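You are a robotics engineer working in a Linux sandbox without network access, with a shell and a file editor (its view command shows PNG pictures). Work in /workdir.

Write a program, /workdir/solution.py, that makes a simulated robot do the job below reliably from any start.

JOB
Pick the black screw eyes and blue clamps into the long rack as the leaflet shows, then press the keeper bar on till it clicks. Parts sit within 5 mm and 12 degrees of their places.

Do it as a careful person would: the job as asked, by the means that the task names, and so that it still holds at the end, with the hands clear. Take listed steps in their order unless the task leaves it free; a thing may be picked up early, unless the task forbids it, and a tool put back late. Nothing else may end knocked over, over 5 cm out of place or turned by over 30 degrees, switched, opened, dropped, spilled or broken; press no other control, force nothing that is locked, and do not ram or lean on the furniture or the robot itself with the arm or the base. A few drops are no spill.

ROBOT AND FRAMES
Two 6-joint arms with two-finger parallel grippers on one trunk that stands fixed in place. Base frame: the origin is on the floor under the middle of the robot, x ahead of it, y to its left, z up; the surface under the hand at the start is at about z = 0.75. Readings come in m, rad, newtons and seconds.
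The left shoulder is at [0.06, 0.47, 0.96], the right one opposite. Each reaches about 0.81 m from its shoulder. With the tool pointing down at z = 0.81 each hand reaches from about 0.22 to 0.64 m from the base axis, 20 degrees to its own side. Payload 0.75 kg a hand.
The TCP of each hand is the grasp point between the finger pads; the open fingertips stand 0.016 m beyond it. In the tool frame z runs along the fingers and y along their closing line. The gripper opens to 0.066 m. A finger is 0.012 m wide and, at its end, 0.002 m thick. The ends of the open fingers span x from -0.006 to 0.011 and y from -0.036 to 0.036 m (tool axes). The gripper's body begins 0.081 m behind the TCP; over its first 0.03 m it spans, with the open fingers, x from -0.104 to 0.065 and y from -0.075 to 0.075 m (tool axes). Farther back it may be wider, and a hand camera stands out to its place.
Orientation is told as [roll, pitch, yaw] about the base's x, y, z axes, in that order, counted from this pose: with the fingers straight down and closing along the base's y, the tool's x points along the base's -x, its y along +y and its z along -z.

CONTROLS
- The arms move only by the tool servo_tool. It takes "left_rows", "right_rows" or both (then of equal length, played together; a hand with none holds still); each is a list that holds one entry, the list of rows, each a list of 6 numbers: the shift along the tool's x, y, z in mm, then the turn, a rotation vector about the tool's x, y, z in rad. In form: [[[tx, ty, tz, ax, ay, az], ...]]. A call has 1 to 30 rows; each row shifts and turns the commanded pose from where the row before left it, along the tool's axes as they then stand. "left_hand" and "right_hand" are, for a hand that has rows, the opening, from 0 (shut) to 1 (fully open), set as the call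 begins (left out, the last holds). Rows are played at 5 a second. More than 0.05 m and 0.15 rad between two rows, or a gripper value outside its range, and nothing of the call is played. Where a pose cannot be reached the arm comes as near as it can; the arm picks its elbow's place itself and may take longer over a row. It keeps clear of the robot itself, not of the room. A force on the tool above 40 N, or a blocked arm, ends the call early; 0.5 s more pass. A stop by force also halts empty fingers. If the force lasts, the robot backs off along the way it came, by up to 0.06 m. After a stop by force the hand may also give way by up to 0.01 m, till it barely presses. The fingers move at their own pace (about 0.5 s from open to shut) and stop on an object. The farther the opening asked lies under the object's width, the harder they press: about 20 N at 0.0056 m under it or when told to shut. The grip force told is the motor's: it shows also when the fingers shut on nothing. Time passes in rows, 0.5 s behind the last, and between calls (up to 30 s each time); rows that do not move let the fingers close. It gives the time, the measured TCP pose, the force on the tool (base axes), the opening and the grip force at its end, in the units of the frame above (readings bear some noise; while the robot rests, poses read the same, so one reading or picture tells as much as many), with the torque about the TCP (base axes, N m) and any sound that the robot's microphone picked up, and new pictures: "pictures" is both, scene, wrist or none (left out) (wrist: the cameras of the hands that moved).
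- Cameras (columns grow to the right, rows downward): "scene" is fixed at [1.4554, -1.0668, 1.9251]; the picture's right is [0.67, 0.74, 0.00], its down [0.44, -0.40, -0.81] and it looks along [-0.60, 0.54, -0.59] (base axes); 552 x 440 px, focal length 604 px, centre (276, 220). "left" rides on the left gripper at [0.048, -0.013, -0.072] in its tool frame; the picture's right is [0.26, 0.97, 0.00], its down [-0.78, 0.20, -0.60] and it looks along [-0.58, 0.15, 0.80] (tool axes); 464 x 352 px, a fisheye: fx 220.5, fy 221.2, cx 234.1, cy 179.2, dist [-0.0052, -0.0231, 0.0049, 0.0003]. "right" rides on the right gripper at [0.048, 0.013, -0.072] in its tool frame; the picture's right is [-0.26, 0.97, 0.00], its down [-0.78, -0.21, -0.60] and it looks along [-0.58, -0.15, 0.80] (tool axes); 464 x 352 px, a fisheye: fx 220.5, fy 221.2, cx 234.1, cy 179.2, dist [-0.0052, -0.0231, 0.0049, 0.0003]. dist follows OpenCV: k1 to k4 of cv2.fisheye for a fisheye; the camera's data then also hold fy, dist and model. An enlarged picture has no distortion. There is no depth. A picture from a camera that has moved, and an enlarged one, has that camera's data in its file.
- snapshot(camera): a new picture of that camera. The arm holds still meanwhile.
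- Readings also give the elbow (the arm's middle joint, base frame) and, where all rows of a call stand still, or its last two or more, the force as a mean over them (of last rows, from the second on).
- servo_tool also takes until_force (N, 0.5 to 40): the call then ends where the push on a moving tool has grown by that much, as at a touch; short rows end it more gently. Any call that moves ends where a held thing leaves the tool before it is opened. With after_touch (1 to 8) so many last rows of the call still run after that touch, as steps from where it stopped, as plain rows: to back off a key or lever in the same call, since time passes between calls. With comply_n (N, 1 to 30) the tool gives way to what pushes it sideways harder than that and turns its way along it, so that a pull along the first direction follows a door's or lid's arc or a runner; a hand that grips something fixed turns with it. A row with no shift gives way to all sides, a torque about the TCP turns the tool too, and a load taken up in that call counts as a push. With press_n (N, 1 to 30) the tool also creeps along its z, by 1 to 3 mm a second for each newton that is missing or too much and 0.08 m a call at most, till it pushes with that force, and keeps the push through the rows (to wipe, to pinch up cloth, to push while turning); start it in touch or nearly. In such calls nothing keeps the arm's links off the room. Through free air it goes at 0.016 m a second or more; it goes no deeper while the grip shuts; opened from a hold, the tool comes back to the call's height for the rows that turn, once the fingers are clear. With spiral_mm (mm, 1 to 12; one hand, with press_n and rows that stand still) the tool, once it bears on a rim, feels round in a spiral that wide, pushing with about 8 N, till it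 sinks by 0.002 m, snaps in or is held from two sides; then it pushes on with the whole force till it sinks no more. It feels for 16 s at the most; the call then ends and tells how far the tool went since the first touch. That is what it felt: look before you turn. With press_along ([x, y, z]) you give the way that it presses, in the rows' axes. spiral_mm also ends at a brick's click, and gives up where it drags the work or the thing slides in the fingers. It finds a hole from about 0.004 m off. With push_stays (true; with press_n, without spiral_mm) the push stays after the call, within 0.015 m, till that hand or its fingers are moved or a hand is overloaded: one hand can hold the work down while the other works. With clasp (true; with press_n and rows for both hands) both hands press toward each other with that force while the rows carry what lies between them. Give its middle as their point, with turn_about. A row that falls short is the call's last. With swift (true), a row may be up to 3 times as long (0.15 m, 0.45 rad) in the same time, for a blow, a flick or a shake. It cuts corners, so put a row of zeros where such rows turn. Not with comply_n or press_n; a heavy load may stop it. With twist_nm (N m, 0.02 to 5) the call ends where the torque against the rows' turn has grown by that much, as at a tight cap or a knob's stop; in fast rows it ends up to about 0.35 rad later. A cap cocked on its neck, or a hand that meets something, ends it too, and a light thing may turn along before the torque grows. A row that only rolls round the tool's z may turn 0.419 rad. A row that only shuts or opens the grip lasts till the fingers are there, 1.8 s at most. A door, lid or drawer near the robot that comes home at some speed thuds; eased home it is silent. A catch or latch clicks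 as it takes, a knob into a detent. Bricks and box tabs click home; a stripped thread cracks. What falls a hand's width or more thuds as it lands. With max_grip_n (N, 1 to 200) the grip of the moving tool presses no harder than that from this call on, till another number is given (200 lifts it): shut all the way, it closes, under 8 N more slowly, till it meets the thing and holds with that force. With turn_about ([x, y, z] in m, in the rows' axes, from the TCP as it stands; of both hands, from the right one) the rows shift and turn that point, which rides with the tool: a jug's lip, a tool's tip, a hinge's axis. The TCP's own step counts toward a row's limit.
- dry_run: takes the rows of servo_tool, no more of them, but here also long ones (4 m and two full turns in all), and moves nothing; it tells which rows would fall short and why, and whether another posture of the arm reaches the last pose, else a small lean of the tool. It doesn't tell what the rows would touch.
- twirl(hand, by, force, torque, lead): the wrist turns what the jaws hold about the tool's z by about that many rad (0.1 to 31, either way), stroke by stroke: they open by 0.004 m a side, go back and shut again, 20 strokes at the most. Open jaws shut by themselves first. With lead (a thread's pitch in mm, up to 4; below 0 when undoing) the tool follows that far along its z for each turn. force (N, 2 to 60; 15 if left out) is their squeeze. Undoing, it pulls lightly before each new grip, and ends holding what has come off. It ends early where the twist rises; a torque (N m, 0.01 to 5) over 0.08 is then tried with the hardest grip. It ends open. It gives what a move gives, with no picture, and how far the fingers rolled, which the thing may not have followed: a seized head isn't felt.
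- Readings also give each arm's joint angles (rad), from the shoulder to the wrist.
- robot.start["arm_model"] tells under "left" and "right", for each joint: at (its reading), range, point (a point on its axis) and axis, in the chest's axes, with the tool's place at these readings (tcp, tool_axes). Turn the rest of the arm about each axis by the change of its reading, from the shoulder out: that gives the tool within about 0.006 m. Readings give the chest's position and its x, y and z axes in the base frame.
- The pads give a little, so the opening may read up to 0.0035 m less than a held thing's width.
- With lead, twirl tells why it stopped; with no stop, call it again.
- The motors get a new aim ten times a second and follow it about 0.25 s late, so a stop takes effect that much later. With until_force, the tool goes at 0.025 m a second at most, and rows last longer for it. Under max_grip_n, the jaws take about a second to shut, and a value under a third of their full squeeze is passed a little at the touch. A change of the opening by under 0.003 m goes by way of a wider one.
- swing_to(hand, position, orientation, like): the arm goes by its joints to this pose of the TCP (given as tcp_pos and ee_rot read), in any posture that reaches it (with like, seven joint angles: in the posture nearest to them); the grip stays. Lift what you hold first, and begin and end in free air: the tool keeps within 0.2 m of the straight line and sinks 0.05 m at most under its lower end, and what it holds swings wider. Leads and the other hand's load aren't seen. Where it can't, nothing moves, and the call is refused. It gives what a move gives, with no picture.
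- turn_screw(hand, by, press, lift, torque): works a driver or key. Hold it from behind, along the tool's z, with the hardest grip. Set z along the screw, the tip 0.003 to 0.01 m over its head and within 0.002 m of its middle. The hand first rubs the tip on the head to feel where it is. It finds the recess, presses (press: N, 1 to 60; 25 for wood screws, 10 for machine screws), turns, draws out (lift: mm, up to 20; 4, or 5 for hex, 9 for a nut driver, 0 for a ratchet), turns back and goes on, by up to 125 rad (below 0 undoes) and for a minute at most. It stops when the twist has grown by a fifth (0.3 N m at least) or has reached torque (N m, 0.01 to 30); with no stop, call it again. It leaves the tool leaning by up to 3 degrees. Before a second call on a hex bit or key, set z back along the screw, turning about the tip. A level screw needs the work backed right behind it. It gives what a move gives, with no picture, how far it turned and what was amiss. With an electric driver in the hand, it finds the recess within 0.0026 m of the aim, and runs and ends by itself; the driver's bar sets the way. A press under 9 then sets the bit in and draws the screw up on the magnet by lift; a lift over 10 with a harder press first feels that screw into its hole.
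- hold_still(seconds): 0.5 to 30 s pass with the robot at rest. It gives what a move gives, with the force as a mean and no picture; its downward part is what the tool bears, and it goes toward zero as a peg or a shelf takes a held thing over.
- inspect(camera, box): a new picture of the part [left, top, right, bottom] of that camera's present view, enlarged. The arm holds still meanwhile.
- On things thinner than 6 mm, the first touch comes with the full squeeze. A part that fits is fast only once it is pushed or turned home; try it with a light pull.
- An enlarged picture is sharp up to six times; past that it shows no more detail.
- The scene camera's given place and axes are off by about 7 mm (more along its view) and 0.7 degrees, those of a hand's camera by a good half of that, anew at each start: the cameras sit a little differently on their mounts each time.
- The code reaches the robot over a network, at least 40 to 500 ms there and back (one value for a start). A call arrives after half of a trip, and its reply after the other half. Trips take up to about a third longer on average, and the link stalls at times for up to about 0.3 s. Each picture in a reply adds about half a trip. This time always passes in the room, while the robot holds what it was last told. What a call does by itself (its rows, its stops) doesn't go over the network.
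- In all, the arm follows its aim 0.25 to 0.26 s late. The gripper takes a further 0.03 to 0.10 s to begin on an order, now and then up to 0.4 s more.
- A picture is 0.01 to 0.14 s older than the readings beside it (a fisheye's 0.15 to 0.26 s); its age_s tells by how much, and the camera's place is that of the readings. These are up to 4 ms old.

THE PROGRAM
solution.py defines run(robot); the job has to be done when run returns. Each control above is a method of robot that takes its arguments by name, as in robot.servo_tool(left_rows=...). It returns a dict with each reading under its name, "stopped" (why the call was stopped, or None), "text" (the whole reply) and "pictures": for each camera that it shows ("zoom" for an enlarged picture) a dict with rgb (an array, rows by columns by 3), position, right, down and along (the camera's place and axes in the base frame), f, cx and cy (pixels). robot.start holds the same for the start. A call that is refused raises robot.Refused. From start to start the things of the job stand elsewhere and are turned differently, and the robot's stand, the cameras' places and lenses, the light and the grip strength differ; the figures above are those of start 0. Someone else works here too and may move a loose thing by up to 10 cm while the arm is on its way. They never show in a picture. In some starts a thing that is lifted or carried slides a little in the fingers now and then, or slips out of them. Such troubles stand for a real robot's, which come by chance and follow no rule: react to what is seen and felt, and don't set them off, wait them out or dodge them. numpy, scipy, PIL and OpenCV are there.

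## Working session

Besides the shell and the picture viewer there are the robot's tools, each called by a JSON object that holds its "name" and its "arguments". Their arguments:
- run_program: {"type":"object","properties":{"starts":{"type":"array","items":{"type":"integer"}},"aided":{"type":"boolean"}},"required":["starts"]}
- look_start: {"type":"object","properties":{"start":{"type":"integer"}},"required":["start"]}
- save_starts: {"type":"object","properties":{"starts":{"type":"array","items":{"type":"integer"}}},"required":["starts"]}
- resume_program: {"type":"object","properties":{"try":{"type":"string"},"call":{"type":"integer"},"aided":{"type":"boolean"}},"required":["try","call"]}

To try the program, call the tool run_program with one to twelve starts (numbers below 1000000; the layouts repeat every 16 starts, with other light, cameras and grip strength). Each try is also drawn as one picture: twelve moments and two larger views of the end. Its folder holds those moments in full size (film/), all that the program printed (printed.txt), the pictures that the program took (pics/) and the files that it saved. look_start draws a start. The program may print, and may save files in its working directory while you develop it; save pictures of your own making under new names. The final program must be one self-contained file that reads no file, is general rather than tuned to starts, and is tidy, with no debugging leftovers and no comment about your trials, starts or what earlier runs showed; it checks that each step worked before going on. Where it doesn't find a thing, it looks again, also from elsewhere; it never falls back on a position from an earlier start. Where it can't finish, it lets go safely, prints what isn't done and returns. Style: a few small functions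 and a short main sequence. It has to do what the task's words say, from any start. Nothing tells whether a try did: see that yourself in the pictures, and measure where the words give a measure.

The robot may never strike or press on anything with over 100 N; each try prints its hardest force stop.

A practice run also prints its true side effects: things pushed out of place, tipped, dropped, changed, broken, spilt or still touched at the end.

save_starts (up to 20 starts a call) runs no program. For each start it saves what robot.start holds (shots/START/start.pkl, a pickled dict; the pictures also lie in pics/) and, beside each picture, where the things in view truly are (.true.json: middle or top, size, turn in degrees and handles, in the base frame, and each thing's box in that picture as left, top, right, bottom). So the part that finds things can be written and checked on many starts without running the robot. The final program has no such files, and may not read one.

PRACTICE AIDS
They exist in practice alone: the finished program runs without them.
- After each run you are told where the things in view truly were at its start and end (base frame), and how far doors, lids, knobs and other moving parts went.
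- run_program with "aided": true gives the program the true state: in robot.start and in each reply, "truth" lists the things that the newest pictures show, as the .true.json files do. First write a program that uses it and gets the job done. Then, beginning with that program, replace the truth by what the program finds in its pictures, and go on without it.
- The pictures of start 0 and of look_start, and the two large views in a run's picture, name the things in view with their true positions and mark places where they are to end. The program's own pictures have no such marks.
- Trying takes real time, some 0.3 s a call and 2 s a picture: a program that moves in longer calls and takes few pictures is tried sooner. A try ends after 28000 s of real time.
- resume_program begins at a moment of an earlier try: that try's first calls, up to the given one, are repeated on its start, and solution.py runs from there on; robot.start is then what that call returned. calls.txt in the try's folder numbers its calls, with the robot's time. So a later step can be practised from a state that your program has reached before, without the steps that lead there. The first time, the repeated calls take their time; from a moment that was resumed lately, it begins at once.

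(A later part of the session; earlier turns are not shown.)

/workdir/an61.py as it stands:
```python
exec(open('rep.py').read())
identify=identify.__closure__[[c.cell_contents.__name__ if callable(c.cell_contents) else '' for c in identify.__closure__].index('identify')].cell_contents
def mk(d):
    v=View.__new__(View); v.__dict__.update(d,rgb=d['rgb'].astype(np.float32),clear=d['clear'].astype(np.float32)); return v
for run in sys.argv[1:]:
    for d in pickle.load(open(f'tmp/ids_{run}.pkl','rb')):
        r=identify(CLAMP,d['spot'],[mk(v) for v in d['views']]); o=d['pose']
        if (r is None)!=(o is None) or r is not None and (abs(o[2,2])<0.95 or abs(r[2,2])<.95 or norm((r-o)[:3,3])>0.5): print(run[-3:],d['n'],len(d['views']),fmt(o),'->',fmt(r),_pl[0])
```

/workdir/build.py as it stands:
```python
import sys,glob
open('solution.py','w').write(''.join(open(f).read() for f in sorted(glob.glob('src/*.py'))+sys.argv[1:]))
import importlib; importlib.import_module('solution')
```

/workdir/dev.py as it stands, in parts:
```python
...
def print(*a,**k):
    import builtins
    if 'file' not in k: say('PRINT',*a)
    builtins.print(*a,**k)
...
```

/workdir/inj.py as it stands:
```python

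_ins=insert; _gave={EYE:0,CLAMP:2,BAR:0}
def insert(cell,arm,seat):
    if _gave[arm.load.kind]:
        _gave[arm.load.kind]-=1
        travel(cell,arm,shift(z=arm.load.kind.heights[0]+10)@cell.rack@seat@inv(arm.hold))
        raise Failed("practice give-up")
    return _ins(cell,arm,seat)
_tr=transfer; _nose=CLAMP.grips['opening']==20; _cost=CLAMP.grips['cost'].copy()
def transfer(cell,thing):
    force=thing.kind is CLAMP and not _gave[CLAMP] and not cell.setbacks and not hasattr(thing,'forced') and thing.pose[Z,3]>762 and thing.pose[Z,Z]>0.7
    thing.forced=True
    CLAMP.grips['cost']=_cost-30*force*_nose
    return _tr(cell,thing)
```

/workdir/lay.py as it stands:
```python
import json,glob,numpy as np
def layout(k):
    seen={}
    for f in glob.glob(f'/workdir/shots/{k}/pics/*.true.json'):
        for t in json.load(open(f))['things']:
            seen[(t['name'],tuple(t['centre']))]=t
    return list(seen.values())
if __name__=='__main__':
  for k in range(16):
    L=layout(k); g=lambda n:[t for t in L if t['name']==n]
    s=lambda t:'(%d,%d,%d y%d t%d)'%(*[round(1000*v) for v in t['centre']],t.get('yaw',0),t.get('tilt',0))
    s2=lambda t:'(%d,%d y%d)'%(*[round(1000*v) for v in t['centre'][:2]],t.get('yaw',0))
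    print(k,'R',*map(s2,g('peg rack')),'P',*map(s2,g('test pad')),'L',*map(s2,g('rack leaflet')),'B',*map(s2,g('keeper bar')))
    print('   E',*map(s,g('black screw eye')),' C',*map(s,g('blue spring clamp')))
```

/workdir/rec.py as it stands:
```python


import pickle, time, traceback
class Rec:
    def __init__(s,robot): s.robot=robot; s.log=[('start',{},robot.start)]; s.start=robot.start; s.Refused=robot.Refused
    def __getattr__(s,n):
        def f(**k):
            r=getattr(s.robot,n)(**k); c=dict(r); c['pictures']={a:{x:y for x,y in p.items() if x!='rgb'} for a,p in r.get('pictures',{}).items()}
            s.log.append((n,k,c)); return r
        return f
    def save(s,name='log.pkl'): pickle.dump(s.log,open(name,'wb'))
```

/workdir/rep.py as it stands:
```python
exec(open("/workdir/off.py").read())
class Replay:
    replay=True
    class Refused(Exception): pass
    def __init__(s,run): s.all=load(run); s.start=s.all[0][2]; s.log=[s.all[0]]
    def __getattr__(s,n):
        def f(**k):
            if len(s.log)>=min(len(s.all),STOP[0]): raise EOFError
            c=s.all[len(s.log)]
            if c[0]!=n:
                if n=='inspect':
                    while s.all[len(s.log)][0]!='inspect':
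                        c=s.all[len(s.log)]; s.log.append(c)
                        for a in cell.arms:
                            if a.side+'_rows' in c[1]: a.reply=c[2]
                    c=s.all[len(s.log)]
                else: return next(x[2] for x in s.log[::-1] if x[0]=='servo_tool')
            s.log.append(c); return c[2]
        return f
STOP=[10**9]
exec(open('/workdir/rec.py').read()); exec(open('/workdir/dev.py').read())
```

```bash
cd /workdir && sed -i 's/^def mk(d):/fit=_fit\ndef mk(d):/' an61.py; export OMP_NUM_THREADS=1; python an61.py 032_start108 032_start131 032_start135 032_start147 > tmp/o1.txt & python an61.py 030_start131 030_start124 023_start92 > tmp/o2.txt; wait; cat tmp/o1.txt tmp/o2.txt
```

```text
108 63 1 <368.1 -98.5 770.3|106.5 2.0 65.8> -> <369.6 -96.4 757.4|103.9 14.9 90.0> plain n56/46 s0.60/0.64
108 278 2 <369.8 -96.2 761.0|101.6 8.9 -82.9> -> <370.9 -96.8 759.8|103.6 14.9 90.0> plain n120/80 s0.65/0.46
108 296 1 <370.0 -87.9 776.8|104.4 33.6 96.1> -> <370.6 -97.2 757.2|103.8 14.9 90.1> plain n65/58 s0.72/0.84
108 311 2 <368.2 -91.4 773.0|103.3 30.7 81.5> -> <369.7 -95.8 759.4|104.0 14.9 90.0> plain n106/81 s0.59/0.48
108 331 1 <370.0 -94.6 760.5|103.8 16.2 91.9> -> <369.7 -96.8 757.7|103.5 14.9 90.1> plain n56/54 s0.66/0.68
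108 348 2 <370.1 -95.7 759.8|104.1 14.8 -89.6> -> <370.2 -95.6 759.9|104.1 14.9 90.0> plain n94/103 s0.52/0.55
131 48 1 <215.1 109.1 769.4|75.9 9.8 103.2> -> <211.9 109.9 762.5|73.2 14.9 90.0> plain n35/36 s0.58/0.92
131 162 2 <210.5 111.0 757.2|73.5 14.5 89.4> -> <210.1 112.2 756.7|73.4 14.9 89.9> plain n112/110 s0.60/0.60
131 167 2 <210.6 109.9 758.0|73.8 14.8 90.1> -> <210.8 109.2 758.1|73.7 14.9 90.0> plain n114/113 s0.60/0.59
135 48 1 <262.9 49.0 760.2|-96.2 14.2 88.6> -> <262.3 48.9 757.9|-96.1 14.9 90.0> plain n62/59 s0.67/0.66
135 55 1 <261.1 -138.2 759.9|-79.1 7.7 28.4> -> <261.1 -138.1 760.0|-79.0 7.7 28.4> FREE n32/63 s0.46/0.86
135 173 2 <262.9 48.8 759.4|-95.7 15.4 91.2> -> <262.5 50.9 758.6|-96.0 14.9 90.1> plain n118/106 s0.63/0.56
135 227 2 <262.9 -139.2 760.4|-79.0 7.7 27.4> -> <262.9 -139.2 760.3|-79.0 7.7 27.4> FREE n69/166 s0.49/0.90
147 48 1 <211.9 110.6 763.5|72.5 12.1 91.3> -> <210.7 110.8 759.1|72.9 14.9 90.0> plain n43/41 s0.52/0.54
147 202 2 <211.4 111.9 757.0|73.4 14.6 89.3> -> <211.9 113.0 756.5|73.6 14.9 89.9> plain n114/110 s0.60/0.58
147 207 2 <212.3 110.1 758.0|74.0 14.6 89.6> -> <212.4 110.0 758.2|74.0 14.9 90.0> plain n115/114 s0.60/0.59
147 229 2 <278.1 -77.5 766.0|102.5 0.0 -0.0> -> <277.7 -77.1 765.8|102.5 -0.0 -0.0> plain n140/150 s0.96/0.97
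147 288 2 <373.9 108.2 770.7|-0.8 -0.8 -2.4> -> <374.0 109.7 771.9|-0.2 -0.0 -0.0> plain n123/135 s0.84/0.96
131 48 1 <216.2 110.3 768.7|75.9 9.3 -76.7> -> <213.1 111.1 762.0|73.1 14.9 90.0> plain n37/36 s0.62/0.91
131 158 2 <211.8 111.1 757.4|73.4 14.6 89.4> -> <212.1 112.3 756.7|73.5 14.9 89.9> plain n114/113 s0.62/0.60
131 163 2 <212.0 108.5 757.6|73.9 14.8 89.8> -> <212.0 108.5 757.7|73.9 14.9 90.0> plain n114/113 s0.60/0.59
131 182 2 <264.4 -81.1 769.2|118.4 14.9 90.3> -> <264.9 -80.7 769.3|118.3 14.9 90.1> plain n108/108 s0.64/0.64
131 186 2 <264.8 -80.7 768.8|119.8 15.1 85.3> -> <264.8 -80.7 769.0|118.2 14.9 90.0> plain n104/89 s0.58/0.52
131 206 2 <260.6 -105.4 781.2|100.2 29.8 80.4> -> <261.8 -109.6 768.9|100.3 14.9 90.0> plain n105/82 s0.56/0.48
131 210 2 <262.7 -108.4 770.2|100.9 11.3 91.9> -> <262.5 -108.8 769.6|100.5 14.9 90.1> plain n104/81 s0.56/0.49
131 229 2 <261.1 -77.9 769.1|88.6 15.1 90.1> -> <261.1 -77.9 769.2|88.5 14.9 90.0> plain n110/106 s0.58/0.56
131 233 2 <261.4 -77.7 769.3|88.8 15.2 90.5> -> <261.4 -77.7 769.2|88.9 14.9 90.1> plain n110/110 s0.57/0.58
131 255 2 <259.3 -75.5 772.6|76.5 0.0 -0.0> -> <262.8 -74.8 769.1|84.4 14.9 90.1> plain n111/76 s0.58/0.40
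131 259 2 <262.9 -74.9 769.1|84.5 15.1 90.4> -> <263.0 -74.9 768.9|84.5 14.9 90.1> plain n105/118 s0.57/0.63
131 278 2 <259.5 -104.5 781.0|98.6 28.9 79.6> -> <260.6 -108.7 769.0|98.6 14.9 90.0> plain n106/82 s0.58/0.46
131 282 2 <261.0 -108.6 769.3|98.7 15.1 90.5> -> <261.0 -108.5 769.3|98.7 14.9 90.1> plain n102/104 s0.54/0.56
131 302 2 <261.7 -73.7 781.7|95.1 28.9 78.1> -> <262.8 -77.9 769.3|95.0 14.9 90.1> plain n106/74 s0.56/0.43
131 306 2 <262.9 -78.1 767.5|95.0 14.8 90.2> -> <263.1 -77.9 769.2|95.2 14.9 90.1> plain n105/96 s0.56/0.51
124 58 1 <369.8 -93.0 763.9|103.1 27.5 -82.1> -> <370.5 -96.6 757.7|103.7 14.9 90.1> plain n58/57 s0.65/0.63
124 233 1 <366.5 -87.6 777.9|103.4 34.3 83.9> -> <369.9 -95.6 759.7|103.7 14.9 90.0> plain n60/44 s0.68/0.66
124 250 2 <370.8 -96.0 759.2|103.2 10.0 91.9> -> <370.7 -96.2 759.4|103.7 14.9 90.0> plain n106/97 s0.57/0.54
124 274 2 <398.8 392.0 766.1|11.5 0.0 0.0> -> <398.8 391.3 766.0|11.5 0.0 -0.0> plain n106/149 s0.97/0.89
124 327 2 <412.0 -22.4 766.6|-66.3 0.0 -0.0> -> <412.3 -22.0 766.7|-66.3 0.0 -0.0> plain n148/157 s0.94/0.93
124 468 2 <526.0 -2.5 772.8|0.1 0.2 -2.3> -> <526.5 -2.5 772.2|0.1 -0.2 -1.5> FREE n99/112 s0.80/0.91
t92 55 1 <373.0 -90.8 762.2|103.0 26.9 97.4> -> <373.6 -93.7 756.8|103.8 14.9 90.1> plain n62/59 s0.67/0.64
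t92 225 2 <523.2 111.1 772.2|1.1 0.0 0.0> -> <523.7 111.5 772.5|1.1 0.0 0.0> plain n133/137 s0.93/0.91
t92 282 2 <522.8 57.3 773.8|0.8 0.0 0.0> -> <522.8 57.5 773.1|0.8 0.0 0.0> plain n112/117 s0.90/0.89
t92 288 2 <366.7 -93.8 774.0|103.2 32.8 78.5> -> <369.6 -97.2 759.7|103.7 14.9 90.0> plain n107/88 s0.57/0.52
t92 313 2 <415.0 -110.8 767.4|-75.2 0.0 0.0> -> <415.0 -111.4 767.5|-75.2 0.0 0.0> plain n142/152 s0.98/0.97
```

```bash
cd /workdir && export OMP_NUM_THREADS=1; python build.py rec.py dev.py && (python mock.py 7 | tail -3 & python mock.py 12 | tail -3; wait); (python mock.py 1 slip | tail -3 & python mock.py 8 move | tail -3; wait); rm -rf bak/src_033; cp -r src bak/src_033; tail -3 solution.py
```

```text
The rack is filled and the keeper bar is on.
12 calls 366 cpu 49
Setback: there is no safe grip on a keeper bar.
Not done: 1 x keeper bar.
7 calls 848 cpu 125
Setback: a black screw eye has moved.
The rack is filled and the keeper bar is on.
8 calls 362 cpu 43
Setback: the right arm was stopped: left the tool.
The rack is filled and the keeper bar is on.
1 calls 449 cpu 55
    except Exception: say(traceback.format_exc()); print('EXC',traceback.format_exc()[-300:]) if live else 0
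    finally:
        if live: robot.save()
```

```bash
cd /workdir && cat mock.py | head -70; grep -n -m1 -B8 'no safe grip' tmp/mock7.txt | cut -c1-200; grep -m2 find_furniture tmp/mock7.txt runs/032_start135/out.txt | cut -c1-250; grep -h -A4 'transfer bar<51' runs/0[23]*/out.txt | grep 'plan_with.* R ' | cut -c1-140
```

```text
"""Crude kinematic stand-in for the robot, to smoke-test program logic offline: python mock.py LAYOUT [slip|move|rack]"""
exec(open('rep.py').read())
from lay import layout
class Mock:
    class Refused(Exception): pass
    def __init__(s,k,trouble):
        s.start=pickle.load(open(f'shots/{k}/start.pkl','rb')); s.trouble=trouble; s.n=0; s.carried=0
        s.arm={a:Arm(s,a,np.zeros((4,6))) for a in('left','right')}
        s.cmd={a:x.links(x.command)[1] for a,x in s.arm.items()}; s.T={a:x.reading for a,x in s.arm.items()}; s.w=dict(left=66,right=66); s.held={}
        L=layout(k); P=lambda t:shift(*np.multiply(t['centre'],1000))@turn(Z,np.radians(t.get('yaw',0))); g=lambda n:[t for t in L if t['name']==n]
        lev=lambda T,z:shift(z=z-T[2,3])@T
        s.rack=lev(P(g('peg rack')[0])@turn(Z,np.pi/2),767); s.pad=lev(P(g('test pad')[0])@turn(Z,np.pi/2),761)
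        s.leaf=lev(P(g('rack leaflet')[0])@turn(Z,np.pi/2) if g('rack leaflet') else s.pad@shift(y=-550),752); s.foam=shift(s.pad[0,3]+145,s.pad[1,3],790)
        s.things=[Thing(EYE,P(t)@turn(Z,np.pi)@shift(25.4)) for t in g('black screw eye')]+[Thing(BAR,P(g('keeper bar')[0]))]
        s.things+=[Thing(CLAMP,P(t)@shift(y=-7.8) if t.get('tilt',0)<80 else P(t)@shift(z=8.3)@turn(X,np.pi/2)@turn(Z,-0.2566)) for t in g('blue spring clamp')]
    def reply(s,**more):
        r=dict(stopped=None,text='',**more)
        for a,T in s.T.items():
            r[a+'_tcp_pos']=T[:3,3]/1000; r[a+'_ee_rot']=Rotation.from_matrix((T@DOWN)[:3,:3]).as_euler('xyz'); r[a+'_gripper_width']=s.w[a]/1000
        return r
    def fall(s,t):
        m=t.middle; yaw=np.arctan2(t.pose[1,0],t.pose[0,0]); q=apply(inv(s.rack),t.pose[:3,3])[0]
        z=767 if (abs(q[:2])<(50,165)).all() else 761 if (abs(apply(inv(s.pad),m)[0,:2])<(110,280)).all() else 750
        peg=norm(PEGS[:,:2,3]-q[:2],axis=1).min()<6
        t.pose=shift(*t.pose[:2,3],z+{EYE:2.75+8*peg,CLAMP:6,BAR:8+40*peg}[t.kind])@turn(Z,yaw)
    def servo_tool(s,**k):
        a='left' if 'left_rows' in k else 'right'; A=s.arm[a]; more={}; text=''; stopped=None; s.n+=1
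        if a+'_hand' in k:
            w=66*k[a+'_hand']
            if w>s.w[a] and a in s.held: s.fall(s.held.pop(a)[0])
            if w==0 and s.w[a]>5:
                tip=(s.T[a]@FINGERTIP@shift(z=-4))[:3,3]
                for t in s.things:
                    if overlap(tip[None],3.5,[(t.pose@p,z) for p,z in t.kind.boxes])>0: s.held[a]=t,inv(s.T[a])@t.pose
            s.w[a]={EYE:5,CLAMP:2.3,BAR:17.5}[s.held[a][0].kind] if a in s.held else w
        assert 1<=len(k[a+'_rows'][0])<=30
        for row in k[a+'_rows'][0]:
            assert norm(row[:3])<=50 and norm(row[3:])<=.15
            c=s.cmd[a]@twist(row); q=A.inverse(c)
            if norm((A.links(q)[1]-c)[:3,3])>3 or q[4]>2.2 or abs(q[5])>3.054 or abs(q-A.inverse(s.cmd[a])).max()>1: text='out of reach'; say('OUT OF REACH',str(q)); break
            s.cmd[a]=c
        s.T[a]=A.links(A.inverse(s.cmd[a])+[0,.014,.003,0,.004,0])[1]
        q=A.inverse(s.T[a]); old=getattr(A,'q',q); A.q=np.clip(old,q-FRICTION_SLACK,q+FRICTION_SLACK); s.T[a]=A.links(A.q)[1]
        if a in s.held:
            t,h=s.held[a]; t.pose=s.T[a]@h; s.carried+=1
            if 'press_n' in k: more['heard']='snap'
            if s.trouble=='slip' and s.carried in(3,30): s.fall(s.held.pop(a)[0]); s.w[a]=0; stopped='left the tool'; t.pose=shift(-110,10,-6)@t.pose; s.fall(t)
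            if s.trouble=='rack' and s.carried==12:
                D=shift(-30,40)
                for u in s.things:
                    if (abs(apply(inv(s.rack),u.middle)[0,:2])<(50,165)).all() and u is not t: u.pose=D@u.pose
                s.rack=D@s.rack
        if s.trouble=='move' and abs(s.w[a]-14)<.1: t=min(s.things,key=lambda t:norm(t.middle-s.T[a][:3,3])); t.pose=shift(10,-70)@t.pose; s.fall(t); s.trouble=''
        return s.reply(**more)|dict(text=text,stopped=stopped)
    def inspect(s,camera,box):
        A=s.arm[camera]; C=s.T[camera]@A.mount; u=(grid(box[::2],box[1::2])-[A.lens['cx'],A.lens['cy']])/A.lens['f']; assert box[2]>box[0] and box[3]>box[1],box
        u=unit(u)*np.tan(np.minimum(norm(u,axis=1,keepdims=True),1.134)); f=464/np.ptp(u,axis=0).max(); c=232-f*(u.max(0)+u.min(0))/2
        im=np.zeros((928,928,3),np.uint8); im[:]=(225,155,70); Ci=inv(C)
        def px(p): l=apply(Ci,p); return ((l[:,:2]/np.maximum(l[:,2:],5)*f+c)*2-.5).clip(-2e4,2e4),l[:,2]
        def hull(p,col):
            p=np.array(p); z=apply(Ci,p)[:,2]; q=list(p[z>=10])+[a+(b-a)*(10-za)/(zb-za) for a,za in zip(p,z) for b,zb in zip(p,z) if za<10<zb]
            if len(q)>2: cv2.fillConvexPoly(im,cv2.convexHull((px(np.array(q))[0]*4).round().astype(np.int32)),col,8,2)
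        def rods(m,T,col,r=0):
            p=apply(T,np.vstack([m[:,:3]+k*m[:,3:6] for k in(-.8,0,.8)])); u,z=px(p)
            for v,d,R in zip(u,z,np.tile(m[:,9]+r,3)):
                if d>10: cv2.circle(im,(int(v[0]*4),int(v[1]*4)),int(8*f*R/d),col,-1,8,2)
        B=lambda T,size:apply(T,grid(*[(-.5,.5)]*3)*size)
        hull(B(s.pad,(220,560,0)),(200,165,65)); hull(B(s.foam@shift(200,-180),(400,550,0)),(180,140,50)); hull(B(s.leaf,(193,420,0)),(210,210,205)); hull(B(s.leaf@PANEL,(297,420,0)),(210,210,205))
        hull(B(s.rack@shift(z=-3),(99,329,5)),(215,98,38))
        for p in POCKETS:
167-[288] examine L seated=True <25.6 87.8 10.7|0.1 0.0 -0.0> 
168-[294]  identify clamp [ 434.8 -204.6  772.8] ok <437.0 -204.6 772.8|2.8 -0.0 -0.0> plain n100/101 s0.61/0.63 
169-[294] examine R seated=True <-16.5 -129.0 5.8|-0.0 -0.0 -0.0> 
170-[294] transfer bar<521.4 -132.2 759.4|87.0 -0.0 0.0>
171-[298]   identify bar [ 521.4 -132.2  761. ] ok <521.3 -133.6 758.3|-93.1 0.0 -0.0> plain n271/272 s0.79/0.79 
172-[298]  examine R seated=False <71.5 -62.5 -8.7|-96.0 0.0 -0.0> 
173-[298]  plan_with plan 6057.2 L grip<-54.0 -0.6 5.3|-13.2 -27.2 27.2> to<314.2 -109.9 769.0|-90.0 0.0 0.0> 
174-[298]  plan_with plan 1182.7 R grip<-54.0 0.4 3.1|180.0 0.0 -24.0> to<314.2 -109.9 769.0|90.0 0.0 0.0> 
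175:[298]  transfer FAILED there is no safe grip on a keeper bar
tmp/mock7.txt:[19] find_furniture leaflet<398.1 -560.3 752.0|-1.9 0.0 0.0> pad<388.7 -18.8 740.0|0.0 0.0 0.0> foam<690.3 -226.9 760.0|-8.7 0.0 0.0> 
tmp/mock7.txt:[66]  find_furniture leaflet<397.7 -561.9 752.0|-2.1 0.0 0.0> pad<389.2 -19.9 740.0|0.0 0.0 0.0> foam<689.7 -228.5 760.0|-8.8 0.0 0.0> 
runs/032_start135/out.txt:[17] find_furniture leaflet<390.6 -564.5 752.0|-2.5 0.0 0.0> pad<375.3 -28.4 740.0|-0.4 0.0 0.0> foam<728.4 -202.3 760.0|1.7 0.0 0.0> 
runs/032_start135/out.txt:[73]  find_furniture leaflet<394.8 -559.9 752.0|-1.8 0.0 0.0> pad<385.2 -19.6 740.0|0.2 0.0 0.0> foam<731.5 -198.4 760.0|0.3 0.0 0.0> 
[286]  plan_with plan 4.9 R grip<-8.0 0.0 -3.1|180.0 10.0 -0.0> to<358.1 -14.2 769.0|90.0 0.0 0.0> 
[426]  plan_with plan 11.4 R grip<-54.0 -0.8 -2.9|180.0 0.0 16.0> to<311.6 -223.5 769.0|90.0 0.0 0.0> 
[636]  plan_with plan 21.0 R grip<-30.0 2.5 -1.6|-175.9 -9.1 -24.3> to<311.7 -77.9 769.0|90.0 0.0 0.0> 
[310]  plan_with plan 33.2 R grip<30.0 -0.9 1.9|8.4 -18.2 -25.4> to<309.4 -80.8 769.0|90.0 0.0 0.0> 
[302]  plan_with plan 4.9 R grip<-8.0 0.0 -3.1|180.0 10.0 -0.0> to<358.5 -15.3 769.0|90.0 0.0 0.0> 
[311]  plan_with plan 22.2 R grip<30.0 0.9 1.0|-177.2 -9.6 -16.2> to<311.4 -78.9 769.0|90.0 0.0 0.0> 
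[287]  plan_with plan 4.7 R grip<-8.0 -0.7 -4.0|180.0 0.0 7.0> to<355.9 -14.3 769.0|90.0 0.0 0.0> 
[330]  plan_with plan 10.6 R grip<-54.0 -1.9 -2.7|180.0 0.0 16.0> to<310.3 -50.3 769.0|90.0 0.0 0.0> 
[455]  plan_with plan 30.9 R grip<-54.0 -0.9 1.0|2.8 -9.6 -16.2> to<311.6 -80.7 769.0|90.0 0.0 0.0> 
[585]  plan_with plan 43.6 R grip<54.0 1.3 1.1|-175.9 -9.1 -24.3> to<310.9 -78.6 769.0|90.0 0.0 0.0> 
[318]  plan_with plan 22.1 R grip<0.0 2.5 -1.6|-175.9 -9.1 -24.3> to<310.2 -79.6 769.0|90.0 0.0 0.0> 
```

```bash
cd /workdir && grep -h ' find_furniture' runs/0{22,23,29,30,32}*/out.txt | python -c "
import sys,re,numpy as np
R=[]
for l in sys.stdin:
    m=[list(map(float,re.split('[ |]',x))) for x in re.findall('<(.*?)>',l)]
    R.append((int(l[1:l.index(']')]),m[2][0]-m[1][0]-200,m[2][3],m[1][3]))
R=np.array(R); R=R[R[:,0]>30]; print(len(R),np.percentile(R,[0,5,50,95,100],axis=0).round(1))"
```

```text
85 [[ 6.300e+01  1.432e+02 -8.000e-01 -1.600e+00]
 [ 6.500e+01  1.445e+02 -4.000e-01 -1.400e+00]
 [ 1.990e+02  1.475e+02  3.000e-01  2.000e-01]
 [ 6.464e+02  1.578e+02  1.300e+00  1.200e+00]
 [ 7.800e+02  1.632e+02  1.600e+00  1.900e+00]]
```

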